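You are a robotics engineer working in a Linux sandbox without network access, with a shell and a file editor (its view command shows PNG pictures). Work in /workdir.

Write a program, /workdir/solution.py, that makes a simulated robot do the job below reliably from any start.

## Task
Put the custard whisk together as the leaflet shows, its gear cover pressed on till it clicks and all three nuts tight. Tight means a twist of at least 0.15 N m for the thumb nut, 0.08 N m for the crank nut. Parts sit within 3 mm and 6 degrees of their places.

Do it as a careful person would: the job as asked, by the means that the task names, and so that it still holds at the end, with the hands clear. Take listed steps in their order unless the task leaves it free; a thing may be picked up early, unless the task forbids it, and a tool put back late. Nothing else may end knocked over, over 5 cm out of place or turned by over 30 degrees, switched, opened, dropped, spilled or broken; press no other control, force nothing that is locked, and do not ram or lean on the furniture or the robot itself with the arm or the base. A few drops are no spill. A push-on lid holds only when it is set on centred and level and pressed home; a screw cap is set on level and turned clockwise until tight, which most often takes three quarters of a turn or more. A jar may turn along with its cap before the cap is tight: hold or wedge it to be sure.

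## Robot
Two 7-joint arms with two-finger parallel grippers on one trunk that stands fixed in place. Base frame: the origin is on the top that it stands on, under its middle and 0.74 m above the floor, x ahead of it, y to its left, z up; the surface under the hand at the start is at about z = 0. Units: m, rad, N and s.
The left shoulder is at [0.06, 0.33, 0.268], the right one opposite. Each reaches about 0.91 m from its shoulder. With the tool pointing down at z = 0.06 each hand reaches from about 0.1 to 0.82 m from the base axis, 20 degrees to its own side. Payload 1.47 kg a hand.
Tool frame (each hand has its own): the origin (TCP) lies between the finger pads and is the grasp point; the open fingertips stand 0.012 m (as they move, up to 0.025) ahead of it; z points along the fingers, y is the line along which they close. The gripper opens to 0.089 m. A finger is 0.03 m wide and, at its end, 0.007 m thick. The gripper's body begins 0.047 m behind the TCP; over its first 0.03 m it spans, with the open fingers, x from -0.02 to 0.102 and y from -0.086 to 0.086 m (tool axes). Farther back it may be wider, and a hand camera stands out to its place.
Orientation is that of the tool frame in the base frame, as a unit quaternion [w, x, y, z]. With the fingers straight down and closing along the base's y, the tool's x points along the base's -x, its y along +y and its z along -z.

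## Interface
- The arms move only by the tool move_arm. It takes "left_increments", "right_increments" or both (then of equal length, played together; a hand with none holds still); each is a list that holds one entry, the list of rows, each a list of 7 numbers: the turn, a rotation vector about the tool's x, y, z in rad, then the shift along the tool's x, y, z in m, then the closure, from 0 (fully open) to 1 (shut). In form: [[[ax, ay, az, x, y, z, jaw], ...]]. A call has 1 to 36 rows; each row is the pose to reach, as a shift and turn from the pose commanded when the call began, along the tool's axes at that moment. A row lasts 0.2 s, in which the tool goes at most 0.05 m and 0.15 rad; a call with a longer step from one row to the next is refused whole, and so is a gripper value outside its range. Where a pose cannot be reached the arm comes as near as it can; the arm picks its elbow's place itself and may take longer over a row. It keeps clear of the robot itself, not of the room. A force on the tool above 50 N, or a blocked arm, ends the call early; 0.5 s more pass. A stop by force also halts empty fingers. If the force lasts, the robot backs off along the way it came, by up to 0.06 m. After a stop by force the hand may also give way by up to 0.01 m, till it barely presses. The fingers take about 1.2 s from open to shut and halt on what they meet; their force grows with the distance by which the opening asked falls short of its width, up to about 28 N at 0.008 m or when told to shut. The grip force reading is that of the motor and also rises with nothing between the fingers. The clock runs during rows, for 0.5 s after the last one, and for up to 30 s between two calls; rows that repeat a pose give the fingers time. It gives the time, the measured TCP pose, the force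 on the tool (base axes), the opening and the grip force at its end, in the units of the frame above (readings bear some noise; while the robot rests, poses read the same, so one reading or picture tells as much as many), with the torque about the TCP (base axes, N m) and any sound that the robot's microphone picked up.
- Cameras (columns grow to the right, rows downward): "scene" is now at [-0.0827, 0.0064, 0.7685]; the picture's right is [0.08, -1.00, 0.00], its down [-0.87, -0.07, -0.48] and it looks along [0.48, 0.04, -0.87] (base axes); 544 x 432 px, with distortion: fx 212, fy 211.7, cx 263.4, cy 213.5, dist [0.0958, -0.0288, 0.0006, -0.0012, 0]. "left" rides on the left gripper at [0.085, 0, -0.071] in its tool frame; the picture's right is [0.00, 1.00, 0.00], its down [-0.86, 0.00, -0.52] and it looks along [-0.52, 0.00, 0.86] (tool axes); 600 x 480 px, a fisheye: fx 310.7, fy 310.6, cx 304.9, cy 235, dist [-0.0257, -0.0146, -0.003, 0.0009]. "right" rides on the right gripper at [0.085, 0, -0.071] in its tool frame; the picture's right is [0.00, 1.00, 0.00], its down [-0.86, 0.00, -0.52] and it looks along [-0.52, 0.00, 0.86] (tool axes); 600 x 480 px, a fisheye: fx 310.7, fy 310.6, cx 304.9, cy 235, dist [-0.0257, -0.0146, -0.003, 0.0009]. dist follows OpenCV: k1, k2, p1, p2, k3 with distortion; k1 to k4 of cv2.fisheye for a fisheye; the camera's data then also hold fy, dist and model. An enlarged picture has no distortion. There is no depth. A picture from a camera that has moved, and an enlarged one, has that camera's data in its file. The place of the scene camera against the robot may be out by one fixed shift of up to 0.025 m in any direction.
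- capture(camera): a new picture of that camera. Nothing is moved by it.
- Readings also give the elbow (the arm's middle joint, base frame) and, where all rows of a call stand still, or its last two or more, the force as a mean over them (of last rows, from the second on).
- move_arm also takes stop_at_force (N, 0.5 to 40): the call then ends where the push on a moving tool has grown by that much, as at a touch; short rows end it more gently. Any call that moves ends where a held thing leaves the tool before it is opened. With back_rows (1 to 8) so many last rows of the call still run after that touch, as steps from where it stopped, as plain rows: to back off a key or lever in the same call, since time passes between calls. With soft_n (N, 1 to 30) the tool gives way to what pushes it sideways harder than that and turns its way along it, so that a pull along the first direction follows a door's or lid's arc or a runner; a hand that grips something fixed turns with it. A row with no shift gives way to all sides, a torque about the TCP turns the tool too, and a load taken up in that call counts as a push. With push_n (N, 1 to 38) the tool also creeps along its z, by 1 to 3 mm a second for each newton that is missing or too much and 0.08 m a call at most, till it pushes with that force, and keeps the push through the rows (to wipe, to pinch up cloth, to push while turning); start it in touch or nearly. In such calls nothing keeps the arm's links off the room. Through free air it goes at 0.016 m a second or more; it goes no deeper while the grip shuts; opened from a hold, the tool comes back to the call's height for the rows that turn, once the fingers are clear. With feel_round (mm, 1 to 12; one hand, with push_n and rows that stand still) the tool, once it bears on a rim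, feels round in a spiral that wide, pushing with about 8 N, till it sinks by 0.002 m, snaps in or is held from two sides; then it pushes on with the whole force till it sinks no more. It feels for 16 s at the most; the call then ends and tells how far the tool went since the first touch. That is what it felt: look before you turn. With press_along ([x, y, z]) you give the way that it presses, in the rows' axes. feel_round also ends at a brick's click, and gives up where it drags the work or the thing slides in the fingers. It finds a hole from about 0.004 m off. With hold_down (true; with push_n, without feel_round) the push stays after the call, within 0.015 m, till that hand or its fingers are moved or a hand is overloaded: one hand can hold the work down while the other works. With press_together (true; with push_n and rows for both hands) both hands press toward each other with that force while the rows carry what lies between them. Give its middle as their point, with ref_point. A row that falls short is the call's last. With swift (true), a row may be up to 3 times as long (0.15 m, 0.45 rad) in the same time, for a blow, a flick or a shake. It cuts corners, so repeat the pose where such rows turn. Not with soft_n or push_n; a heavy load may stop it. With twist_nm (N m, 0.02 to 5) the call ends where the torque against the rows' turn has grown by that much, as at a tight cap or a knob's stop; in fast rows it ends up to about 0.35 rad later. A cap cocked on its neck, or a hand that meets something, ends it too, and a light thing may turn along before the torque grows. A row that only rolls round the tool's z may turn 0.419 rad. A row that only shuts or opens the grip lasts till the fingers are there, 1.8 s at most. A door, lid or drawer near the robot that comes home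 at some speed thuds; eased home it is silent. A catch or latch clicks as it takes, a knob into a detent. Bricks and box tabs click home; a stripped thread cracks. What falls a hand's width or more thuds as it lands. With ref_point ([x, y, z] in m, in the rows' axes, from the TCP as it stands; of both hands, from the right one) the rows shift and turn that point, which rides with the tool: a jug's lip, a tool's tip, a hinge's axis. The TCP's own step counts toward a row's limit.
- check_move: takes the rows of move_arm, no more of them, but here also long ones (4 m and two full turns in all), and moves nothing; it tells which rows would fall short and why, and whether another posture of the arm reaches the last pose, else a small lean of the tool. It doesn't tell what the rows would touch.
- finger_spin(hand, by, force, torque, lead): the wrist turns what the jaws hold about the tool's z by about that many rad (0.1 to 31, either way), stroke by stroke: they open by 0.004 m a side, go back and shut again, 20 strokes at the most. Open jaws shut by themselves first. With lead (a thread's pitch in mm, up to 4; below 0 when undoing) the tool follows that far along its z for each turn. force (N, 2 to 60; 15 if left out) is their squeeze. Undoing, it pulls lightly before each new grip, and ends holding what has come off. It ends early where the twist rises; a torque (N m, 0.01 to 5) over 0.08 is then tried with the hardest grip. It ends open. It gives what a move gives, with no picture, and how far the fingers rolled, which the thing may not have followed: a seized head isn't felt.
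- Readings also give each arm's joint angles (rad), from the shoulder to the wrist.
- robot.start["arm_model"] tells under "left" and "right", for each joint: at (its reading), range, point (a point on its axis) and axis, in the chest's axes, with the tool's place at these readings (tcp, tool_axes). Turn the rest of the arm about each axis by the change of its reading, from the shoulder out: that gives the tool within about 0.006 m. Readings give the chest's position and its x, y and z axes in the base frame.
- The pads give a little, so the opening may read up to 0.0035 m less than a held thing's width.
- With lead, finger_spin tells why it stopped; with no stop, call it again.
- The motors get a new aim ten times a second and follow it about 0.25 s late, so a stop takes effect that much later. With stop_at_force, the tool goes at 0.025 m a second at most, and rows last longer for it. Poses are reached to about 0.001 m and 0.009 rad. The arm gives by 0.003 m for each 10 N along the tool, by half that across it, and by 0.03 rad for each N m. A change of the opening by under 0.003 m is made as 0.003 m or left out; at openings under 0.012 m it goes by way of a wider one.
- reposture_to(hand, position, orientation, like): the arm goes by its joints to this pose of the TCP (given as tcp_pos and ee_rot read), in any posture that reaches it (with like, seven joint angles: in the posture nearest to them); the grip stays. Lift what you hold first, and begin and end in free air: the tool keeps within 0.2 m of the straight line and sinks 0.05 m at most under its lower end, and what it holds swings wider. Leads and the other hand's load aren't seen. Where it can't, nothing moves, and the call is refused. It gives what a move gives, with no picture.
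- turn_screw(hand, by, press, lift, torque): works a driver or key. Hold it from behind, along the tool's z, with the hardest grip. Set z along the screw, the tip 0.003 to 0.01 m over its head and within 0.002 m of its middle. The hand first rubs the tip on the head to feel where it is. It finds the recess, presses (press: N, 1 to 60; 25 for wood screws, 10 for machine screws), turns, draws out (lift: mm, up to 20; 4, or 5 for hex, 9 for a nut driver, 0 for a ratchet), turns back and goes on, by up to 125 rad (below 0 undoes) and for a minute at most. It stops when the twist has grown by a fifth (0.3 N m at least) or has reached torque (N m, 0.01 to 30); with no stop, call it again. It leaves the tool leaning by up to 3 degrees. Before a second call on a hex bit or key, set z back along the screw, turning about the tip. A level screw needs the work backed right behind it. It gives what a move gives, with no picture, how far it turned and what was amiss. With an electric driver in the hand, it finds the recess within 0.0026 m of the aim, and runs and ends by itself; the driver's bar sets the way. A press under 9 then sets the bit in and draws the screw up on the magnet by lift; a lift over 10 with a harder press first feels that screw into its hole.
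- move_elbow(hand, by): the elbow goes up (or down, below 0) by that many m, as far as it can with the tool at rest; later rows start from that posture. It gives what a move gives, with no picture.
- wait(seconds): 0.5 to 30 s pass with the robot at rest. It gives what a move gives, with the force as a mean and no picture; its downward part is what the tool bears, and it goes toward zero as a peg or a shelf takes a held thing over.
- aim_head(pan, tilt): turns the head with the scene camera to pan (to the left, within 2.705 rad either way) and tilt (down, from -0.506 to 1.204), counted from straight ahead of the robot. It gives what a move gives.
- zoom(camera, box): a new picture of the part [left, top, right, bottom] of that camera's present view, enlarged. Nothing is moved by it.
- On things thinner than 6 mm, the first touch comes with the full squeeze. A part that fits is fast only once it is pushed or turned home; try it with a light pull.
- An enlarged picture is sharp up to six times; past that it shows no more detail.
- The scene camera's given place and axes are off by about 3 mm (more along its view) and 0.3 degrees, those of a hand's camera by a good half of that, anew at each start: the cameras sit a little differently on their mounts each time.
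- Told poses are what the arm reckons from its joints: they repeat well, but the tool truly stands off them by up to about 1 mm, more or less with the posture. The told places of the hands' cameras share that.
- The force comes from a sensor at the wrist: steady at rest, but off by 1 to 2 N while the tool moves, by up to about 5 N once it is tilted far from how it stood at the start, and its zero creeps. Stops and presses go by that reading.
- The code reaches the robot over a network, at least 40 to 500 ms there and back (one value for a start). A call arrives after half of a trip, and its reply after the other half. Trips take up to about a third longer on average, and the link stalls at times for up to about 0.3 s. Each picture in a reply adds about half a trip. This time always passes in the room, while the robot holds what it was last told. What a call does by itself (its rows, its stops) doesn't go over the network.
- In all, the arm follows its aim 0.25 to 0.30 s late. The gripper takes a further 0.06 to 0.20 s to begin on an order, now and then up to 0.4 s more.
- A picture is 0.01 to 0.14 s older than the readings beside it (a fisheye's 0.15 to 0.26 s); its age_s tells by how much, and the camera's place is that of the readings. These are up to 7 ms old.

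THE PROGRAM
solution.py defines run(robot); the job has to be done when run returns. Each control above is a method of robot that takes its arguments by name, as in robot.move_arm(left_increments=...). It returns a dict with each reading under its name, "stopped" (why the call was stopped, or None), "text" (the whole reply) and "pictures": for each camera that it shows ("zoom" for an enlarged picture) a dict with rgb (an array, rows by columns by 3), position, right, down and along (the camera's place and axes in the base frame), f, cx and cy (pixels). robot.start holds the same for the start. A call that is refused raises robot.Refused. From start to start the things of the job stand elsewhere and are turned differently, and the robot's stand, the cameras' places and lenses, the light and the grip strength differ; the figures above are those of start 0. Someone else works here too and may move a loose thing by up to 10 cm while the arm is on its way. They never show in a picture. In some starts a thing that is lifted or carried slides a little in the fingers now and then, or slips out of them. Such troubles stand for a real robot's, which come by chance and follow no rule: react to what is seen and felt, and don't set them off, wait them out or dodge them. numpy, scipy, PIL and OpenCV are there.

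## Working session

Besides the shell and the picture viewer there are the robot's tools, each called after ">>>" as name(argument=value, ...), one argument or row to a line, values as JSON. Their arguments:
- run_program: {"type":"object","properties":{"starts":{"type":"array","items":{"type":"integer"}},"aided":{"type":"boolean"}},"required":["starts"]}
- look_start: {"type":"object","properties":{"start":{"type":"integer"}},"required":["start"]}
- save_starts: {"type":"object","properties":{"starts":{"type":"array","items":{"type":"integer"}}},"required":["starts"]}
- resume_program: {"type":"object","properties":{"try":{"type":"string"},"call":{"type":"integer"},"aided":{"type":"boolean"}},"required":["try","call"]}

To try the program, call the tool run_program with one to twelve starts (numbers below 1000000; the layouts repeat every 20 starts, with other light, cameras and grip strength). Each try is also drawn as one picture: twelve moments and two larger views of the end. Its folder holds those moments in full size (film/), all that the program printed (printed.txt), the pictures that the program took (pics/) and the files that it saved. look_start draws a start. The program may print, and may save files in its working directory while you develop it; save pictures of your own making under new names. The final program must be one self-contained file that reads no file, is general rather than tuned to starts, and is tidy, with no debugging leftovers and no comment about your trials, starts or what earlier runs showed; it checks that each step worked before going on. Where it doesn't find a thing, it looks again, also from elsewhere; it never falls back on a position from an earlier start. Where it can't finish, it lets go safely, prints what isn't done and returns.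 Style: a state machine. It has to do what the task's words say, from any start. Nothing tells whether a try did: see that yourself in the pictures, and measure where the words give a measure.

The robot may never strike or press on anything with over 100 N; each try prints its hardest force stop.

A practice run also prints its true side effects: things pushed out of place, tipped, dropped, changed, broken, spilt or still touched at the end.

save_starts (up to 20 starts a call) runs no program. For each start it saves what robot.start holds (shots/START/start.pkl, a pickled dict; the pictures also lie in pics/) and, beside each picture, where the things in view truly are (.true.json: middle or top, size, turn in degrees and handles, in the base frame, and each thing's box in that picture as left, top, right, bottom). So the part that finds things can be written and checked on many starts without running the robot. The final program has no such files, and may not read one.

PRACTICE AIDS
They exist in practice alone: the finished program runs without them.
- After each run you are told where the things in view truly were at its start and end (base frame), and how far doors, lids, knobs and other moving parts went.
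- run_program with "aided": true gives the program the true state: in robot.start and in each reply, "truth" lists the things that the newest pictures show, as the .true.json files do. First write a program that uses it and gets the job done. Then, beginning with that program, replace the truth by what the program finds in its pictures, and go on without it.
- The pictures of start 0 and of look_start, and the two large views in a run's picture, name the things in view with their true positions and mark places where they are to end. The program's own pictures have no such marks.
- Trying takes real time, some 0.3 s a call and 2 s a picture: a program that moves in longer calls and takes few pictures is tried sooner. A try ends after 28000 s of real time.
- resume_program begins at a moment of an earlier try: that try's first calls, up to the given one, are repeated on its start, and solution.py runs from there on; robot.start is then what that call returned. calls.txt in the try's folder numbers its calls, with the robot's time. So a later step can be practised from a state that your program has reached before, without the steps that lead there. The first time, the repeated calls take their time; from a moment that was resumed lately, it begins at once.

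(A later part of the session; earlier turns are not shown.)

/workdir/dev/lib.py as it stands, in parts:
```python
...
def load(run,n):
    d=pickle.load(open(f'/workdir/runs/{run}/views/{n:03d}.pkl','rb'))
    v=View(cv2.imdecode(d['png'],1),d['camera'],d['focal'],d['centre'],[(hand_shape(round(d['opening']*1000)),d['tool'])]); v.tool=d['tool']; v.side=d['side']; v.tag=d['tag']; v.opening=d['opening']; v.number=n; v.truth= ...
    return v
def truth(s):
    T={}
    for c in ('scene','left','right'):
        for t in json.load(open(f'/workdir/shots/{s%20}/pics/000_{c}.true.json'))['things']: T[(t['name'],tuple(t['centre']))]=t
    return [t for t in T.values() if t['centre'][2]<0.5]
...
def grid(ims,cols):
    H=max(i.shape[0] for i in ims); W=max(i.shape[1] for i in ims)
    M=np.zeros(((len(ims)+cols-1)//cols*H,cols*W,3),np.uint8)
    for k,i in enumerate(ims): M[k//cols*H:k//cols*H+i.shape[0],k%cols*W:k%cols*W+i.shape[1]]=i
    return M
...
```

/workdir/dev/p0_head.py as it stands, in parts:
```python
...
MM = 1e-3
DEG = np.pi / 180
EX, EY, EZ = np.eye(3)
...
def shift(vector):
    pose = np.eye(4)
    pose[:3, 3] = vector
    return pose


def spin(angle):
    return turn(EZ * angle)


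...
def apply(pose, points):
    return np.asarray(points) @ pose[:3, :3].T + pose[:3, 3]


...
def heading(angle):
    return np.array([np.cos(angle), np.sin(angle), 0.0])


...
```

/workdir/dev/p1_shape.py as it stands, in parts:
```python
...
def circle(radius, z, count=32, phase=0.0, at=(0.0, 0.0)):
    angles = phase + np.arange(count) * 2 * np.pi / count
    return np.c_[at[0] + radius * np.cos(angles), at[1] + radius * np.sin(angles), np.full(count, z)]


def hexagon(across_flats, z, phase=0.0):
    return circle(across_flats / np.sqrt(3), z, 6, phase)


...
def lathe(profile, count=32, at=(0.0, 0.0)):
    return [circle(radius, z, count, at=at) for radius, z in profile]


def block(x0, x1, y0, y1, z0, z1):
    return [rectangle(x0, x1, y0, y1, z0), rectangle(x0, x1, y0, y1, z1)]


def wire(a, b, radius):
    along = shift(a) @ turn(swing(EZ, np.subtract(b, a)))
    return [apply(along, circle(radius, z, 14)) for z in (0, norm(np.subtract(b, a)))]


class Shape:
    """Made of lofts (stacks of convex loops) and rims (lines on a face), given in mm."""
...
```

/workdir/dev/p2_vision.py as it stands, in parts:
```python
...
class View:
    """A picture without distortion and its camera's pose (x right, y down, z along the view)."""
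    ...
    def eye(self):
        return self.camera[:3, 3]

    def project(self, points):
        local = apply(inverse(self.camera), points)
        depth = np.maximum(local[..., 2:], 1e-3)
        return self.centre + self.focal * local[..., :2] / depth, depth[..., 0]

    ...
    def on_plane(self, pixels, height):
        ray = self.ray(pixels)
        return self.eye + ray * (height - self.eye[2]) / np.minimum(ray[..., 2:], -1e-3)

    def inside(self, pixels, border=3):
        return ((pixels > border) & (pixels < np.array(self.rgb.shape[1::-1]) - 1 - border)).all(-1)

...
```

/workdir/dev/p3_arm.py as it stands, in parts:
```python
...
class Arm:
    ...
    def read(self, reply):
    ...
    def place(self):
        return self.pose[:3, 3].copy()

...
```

View /workdir/v/a.png

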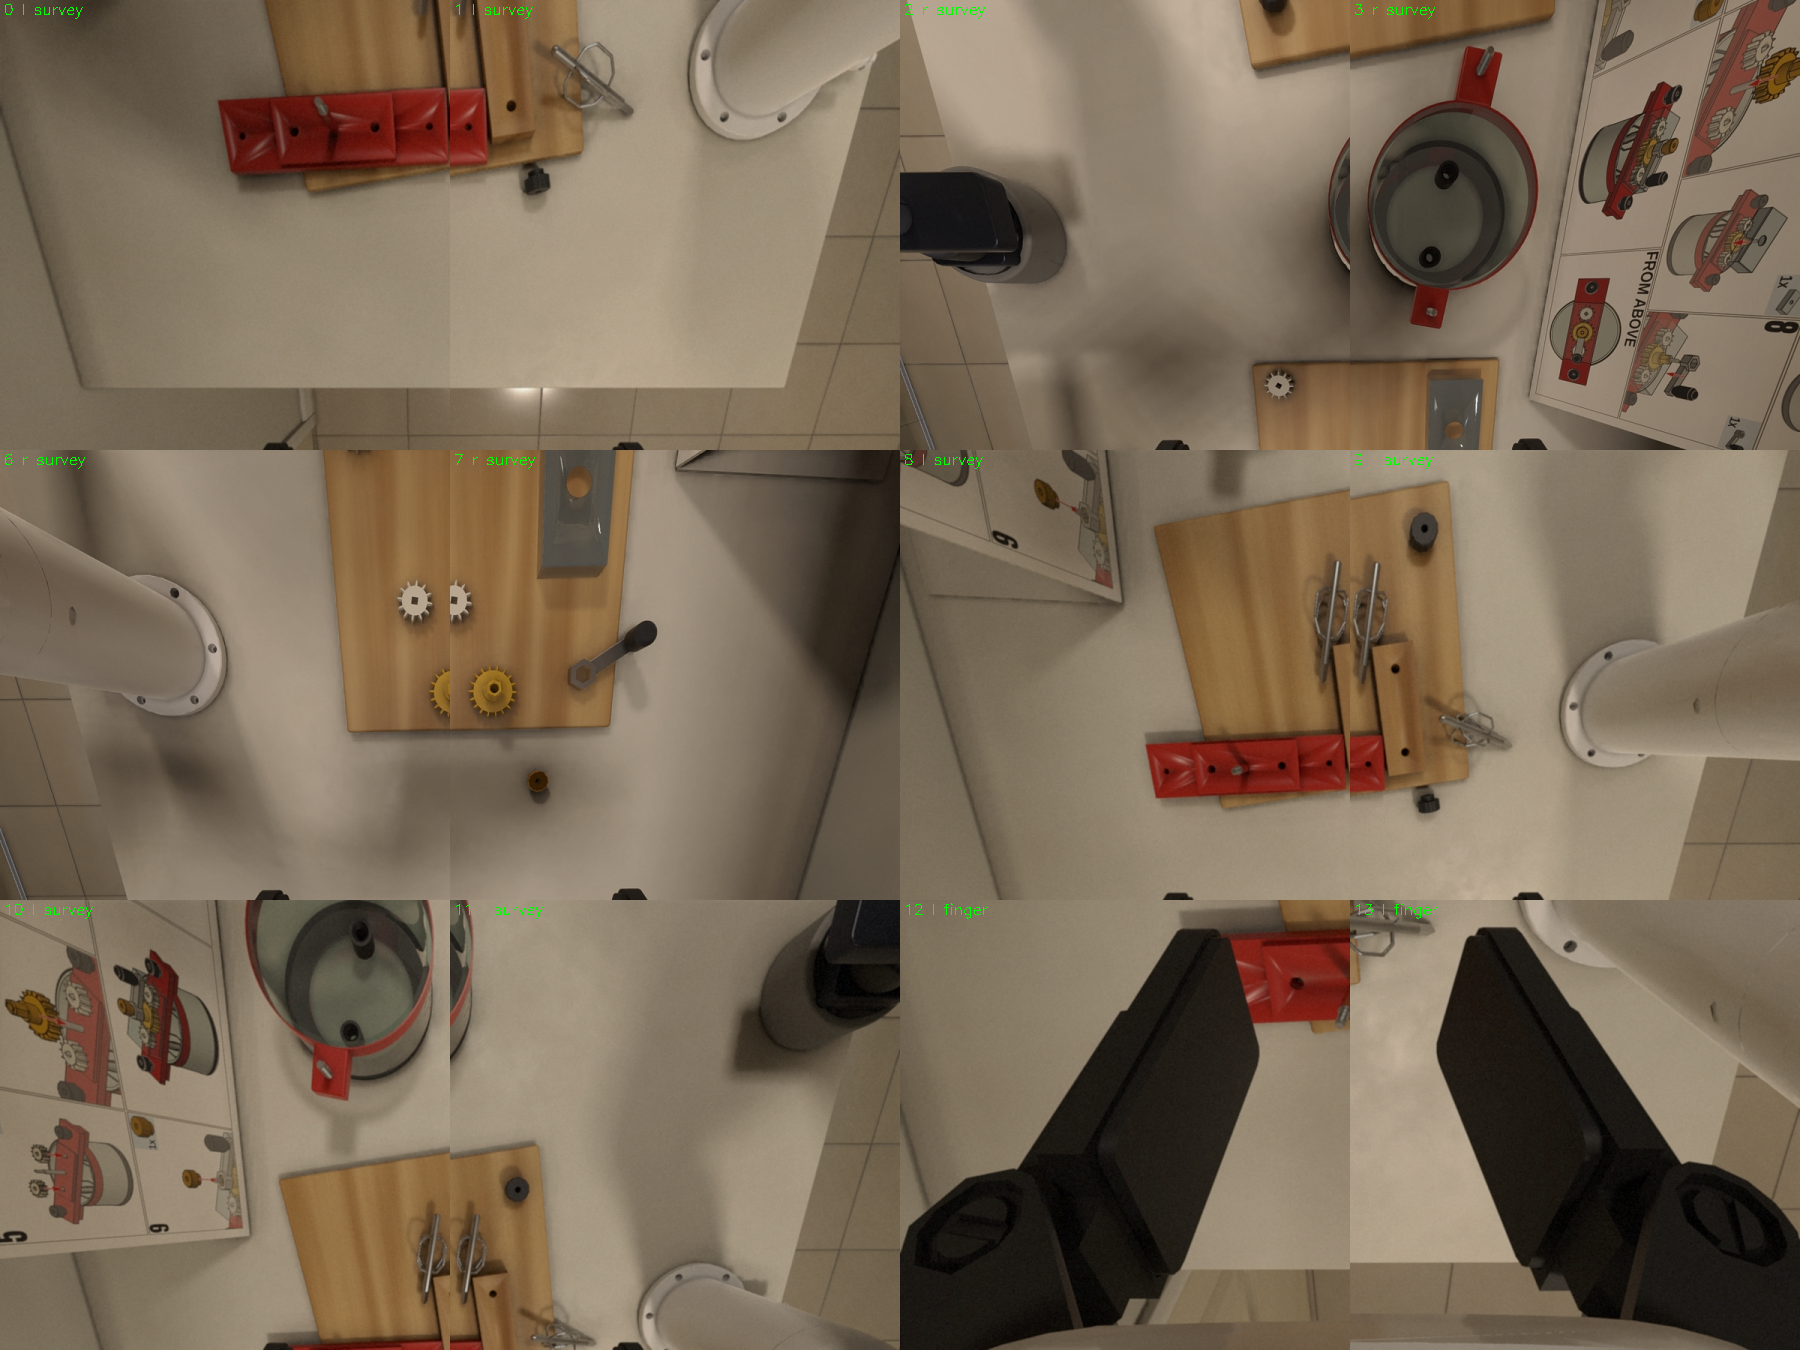

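```bash
cd /workdir && cat >> dev/p1b_parts.py <<'E'
# ---------------------------------------------------------------------------------------------
# The whisk's parts and what else stands on the table (mm; z up from each thing's underside)
# ---------------------------------------------------------------------------------------------

def teeth(root, count, phase):
    def section(z, share, tip):
        side = np.array([[root - 1, 1.63 * share, z], [root + 2.6, 1.63 * share, z], [tip, 0.63 * share, z]])
        return np.vstack([side * [1, -1, 1], side[::-1]])

    tooth = [section(0, 0.37, root + 4.55), section(2, 1, root + 5.05),
             section(10, 1, root + 5.05), section(12, 0.37, root + 4.55)]
    return [[apply(spin(phase + k * 2 * np.pi / count), loop) for loop in tooth] for k in range(count)]


def nut_shape(radius, boss, height):
    profile = [(boss, 0), (boss, 5.2), (radius, 5.9), (radius, height - 0.7), (radius - 0.8, height)]
    return Shape([lathe(profile)], [(circle(3.3, height), EZ), (circle(3.3, 0), -EZ)])


def beater_shape():
    loop = [(3, 24), (13, 25.3), (19.5, 32.3), (19.5, 50), (13, 60), (3, 64)]
    wires = [wire(*[heading(angle) * radius + EZ * z for radius, z in ends], 1.25)
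             for angle in np.radians([45, 135, 225, 315]) for ends in zip(loop, loop[1:])]
    tip = [circle(3.93, 85.5, 4), circle(3.93, 98, 4), circle(1.63, 102, 4)]
    return Shape([lathe([(3, 0), (3.95, 1.2), (3.95, 85.5)], 24), tip, *wires])


def bridge_shape():
    holes = [(circle(radius, z, at=(side * x, 0)), EZ)
             for radius, x, z in ((3.2, STUD_X, 10), (4.17, SOCKET_X, 14)) for side in (1, -1)]
    return Shape([block(-105, 105, -29, 29, 0, 10), block(-55.3, 55.3, -26, 26, 10, 14),
                  lathe([(4, 14), (4, 48.3)], 24), lathe([(3, 48.3), (3, 60.8), (2, 62.3)], 24)], holes)


def jar_shape():
    lofts, rims = [], [(circle(68.7, LUG_TOP, 72), EZ)]
    for side in (1, -1):
        lofts += [block(*sorted((side * 68, side * 101.8)), -13.75, 13.75, 66.5, LUG_TOP),
                  lathe([(3, LUG_TOP), (3, 103.5), (2, 105)], 24, (side * STUD_X, 0)),
                  lathe([(9.9, SOCKET_FLOOR), (9.9, SOCKET_TOP)], at=(side * SOCKET_X, 0))]
        rims.append((circle(7.4, SOCKET_TOP, at=(side * SOCKET_X, 0)), EZ))
    ring = [[apply(spin(k * np.pi / 10), loop) for loop in block(65, 68.4, -10.8, 10.8, 65, LUG_TOP - 0.5)]
            for k in range(20)]
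    return Shape(lofts, rims, ring)


STUD_X, SOCKET_X, LUG_TOP, SOCKET_TOP, SOCKET_FLOOR = 88, 37.5, 81.5, 28.5, 10.5
SHAPES = {
    "jar": jar_shape(),
    "beater": beater_shape(),
    "bridge": bridge_shape(),
    "thumb nut": nut_shape(12.3, 7.75, 18),
    "crank nut": nut_shape(11.3, 7.95, 16),
    "small gear": Shape([lathe([(12, 0), (12, 12)]), *teeth(12, 12, 15 * DEG)], [(circle(4.3, 12, 4), EZ)]),
    "large gear": Shape([lathe([(19.5, 0), (19.5, 12)]), lathe([(10, 12), (10, 23)]),
                         [hexagon(14, 23), hexagon(14, 33.5), hexagon(11.8, 35)], *teeth(19.5, 18, 0)]),
    "cover": Shape([block(-59.1, 59.1, -29, 29, 0, 25)], [(circle(10.55, 25), EZ)]),
    "crank": Shape([[hexagon(24.2, 0), hexagon(24.2, 12)], block(10, 62, -6.3, 6.3, 0, 8),
                    lathe([(5.8, 8), (10.4, 16), (10.4, 36), (7, 40)], at=(54, 0))],
                   [(hexagon(14.6, 12), EZ), (hexagon(14.6, 0), -EZ)]),
    "board": Shape([block(-120, 120, -135, 135, 0, 10)], spacing=3),
    "block": Shape([block(-20, 20, -65, 65, 0, 18)], [(circle(4.3, 18, at=(0, y)), EZ) for y in (45, -45)]),
}


E
cat >> dev/p2_vision.py <<'E'
def stitched(views):
    """One wide picture from enlarged ones that were taken from the same place."""
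    focal = max(view.focal for view in views)
    corners = np.array([(np.array([[0, 0], view.rgb.shape[1::-1]]) - view.centre) * focal / view.focal for view in views])
    low = np.array([corners[:, 0, 0].min(), corners[:, 0, 1].max()])
    width, height = (np.array([corners[:, 1, 0].max(), corners[:, 1, 1].min()]) - low).astype(int) - 1
    rgb = np.zeros((height, width, 3), np.uint8)
    for view in views:
        scale = focal / view.focal
        cv2.warpAffine(view.rgb, np.c_[np.eye(2) * scale, -low - view.centre * scale], (width, height), rgb,
                       borderMode=cv2.BORDER_TRANSPARENT)
    return View(rgb, views[0].camera, focal, -low, views[0].blockers)


E
cat >> dev/lib.py <<'E'
def survey_views(run):
    V=[load(run,n) for n in range(len(glob.glob(f'/workdir/runs/{run}/views/*.pkl')))]
    S=[v for v in V if v.tag=='survey'][:12]
    out=[stitched(S[i:i+2]) for i in range(0,len(S),2)]
    for o,s in zip(out,S[::2]): o.side=s.side; o.tool=s.tool
    return out
def bgr(v): return (255*(v.rgb[:,:,::-1]/255.)**0.8).astype(np.uint8).copy()
E
cat > /tmp/t.py <<'E'
exec(open('/workdir/dev/lib.py').read())
import collections
D=collections.defaultdict(list)
for s in (0,1,4,6,9,12,13,17,19):
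    V=survey_views(f'007_start{s}'); T=truth(s)
    for v in V:
        g=np.dstack(np.meshgrid(np.arange(0,v.rgb.shape[1],8),np.arange(0,v.rgb.shape[0],8))); P=v.on_plane(g,0)
        L=np.log(v.rgb[::8,::8].astype(float)+4); m=(P[...,0]>0.03)&(P[...,0]<0.62)&(abs(P[...,1])<0.65)
        c=np.dstack([L[...,0]-L[...,1],L[...,2]-L[...,1]]); m&=c[...,1]>np.percentile(c[...,1][m],45)
        c0=np.median(c[m],0); b0=np.percentile(L[...,1][m],60); D['table'].append([*c0,b0])
        wood=(P[...,0]>0.03)&(P[...,0]<0.5)&(c[...,1]-c0[1]<-0.2)&(c[...,0]-c0[0]<0.5)
        if wood.sum()>200: D['wood'].append([*(np.median(c[wood],0)-c0),np.median(L[...,1][wood])-b0]); D['woodlo'].append([*(np.percentile(c[wood],3,0)-c0),0]); D['woodhi'].append([*(np.percentile(c[wood],97,0)-c0),0])
        for t in T:
            if 'board' in t['name'] or 'leaflet' in t['name'] or 'jar' in t['name'] or 'crank'==t['name']: continue
            p=np.array(t['centre']); r={'beater':0.002,'whisk bridge':0.02,'gear cover':0.025,'large gear':0.015}.get(t['name'],0.008)
            if t['name']=='whisk bridge': p[2]-=0.02
            px,d=v.project(p+circle(r,0,24))
            if not v.inside(px).all(): continue
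            l=np.log(v.rgb[px[:,1].astype(int),px[:,0].astype(int)].astype(float)+4)
            D[t['name']].append([np.median(l[:,0]-l[:,1])-c0[0],np.median(l[:,2]-l[:,1])-c0[1],np.median(l[:,1])-b0])
for k,d in D.items():
    d=np.array(d); print(f'{k:14s}',len(d),*[np.percentile(d[:,i],[0,10,50,90,100]) for i in range(3)])
E
python3 /tmp/t.py
```

```text
table          54 [0.11 0.12 0.18 0.22 0.24] [-0.26 -0.26 -0.21 -0.18 -0.17] [4.62 4.71 4.86 5.07 5.16]
wood           54 [0.19 0.2  0.22 0.24 0.26] [-0.44 -0.42 -0.38 -0.35 -0.31] [-0.63 -0.55 -0.38 -0.25 -0.14]
woodlo         54 [0.14 0.15 0.16 0.18 0.19] [-1.36 -0.95 -0.53 -0.49 -0.44] [0. 0. 0. 0. 0.]
woodhi         54 [0.26 0.29 0.33 0.36 0.38] [-0.35 -0.31 -0.27 -0.25 -0.22] [0. 0. 0. 0. 0.]
whisk bridge   19 [1.33 1.39 1.46 1.5  1.55] [-0.19 -0.18 -0.15 -0.12 -0.11] [-2.16 -2.06 -1.81 -1.65 -1.62]
beater         39 [-0.05 -0.02  0.07  0.3   0.33] [-0.5  -0.44 -0.04  0.06  0.09] [-1.19 -1.09 -0.71 -0.34 -0.08]
thumb nut      38 [-0.02 -0.01  0.02  0.05  0.11] [-0.05  0.01  0.05  0.08  0.1 ] [-2.04 -1.83 -1.45 -1.1  -0.91]
small gear     43 [-0.01 -0.01  0.    0.01  0.05] [-0.08 -0.03 -0.01  0.    0.01] [-0.61 -0.12  0.12  0.24  0.3 ]
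gear cover     18 [-0.13 -0.11 -0.09 -0.05 -0.04] [0.03 0.03 0.06 0.08 0.11] [-0.73 -0.68 -0.6  -0.5  -0.44]
crank nut      17 [-0.19  0.23  0.3   0.43  0.52] [-1.48 -1.33 -1.16 -0.99 -0.39] [-1.73 -1.38 -0.9   0.12  0.68]
large gear     15 [0.21 0.22 0.26 0.33 0.35] [-1.7  -1.69 -1.05 -0.81 -0.68] [-1.08 -0.94 -0.34 -0.12 -0.05]
```

```bash
cd /workdir && cat > /tmp/t.py <<'E'
exec(open('/workdir/dev/lib.py').read())
ims=[]
for s,ks in ((13,(0,1,4)),(1,(1,2,5))):
  V=survey_views(f'007_start{s}'); t=[t for t in truth(s) if 'leaflet' in t['name']][0]
  P=shift([*t['centre'][:2],0])@spin((t['yaw']+90)*DEG)
  a=62*DEG
  for k in ks:
    v=V[k]; u,w=np.meshgrid(np.arange(230,-230,-0.8),np.arange(310,-20,-0.8))
    X=apply(P,np.dstack([-96.5+w*np.cos(a),u,w*np.sin(a)])*MM)
    im=cv2.remap(bgr(v),v.project(X)[0].astype(np.float32),None,cv2.INTER_LINEAR)
    for y in range(0,301,50): cv2.line(im,(0,int((310-y)/0.8)),(15,int((310-y)/0.8)),(0,255,0)); 
    for y in range(-200,201,50): cv2.line(im,(int((230-y)/0.8),400),(int((230-y)/0.8),412),(0,255,0))
    ims.append(im)
cv2.imwrite('v/a.png',grid(ims,3))
V=survey_views('007_start1'); cv2.imwrite('v/b.png',grid([bgr(V[0]),bgr(V[3])],1))
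E
python3 /tmp/t.py
```

```text
(no output)
```

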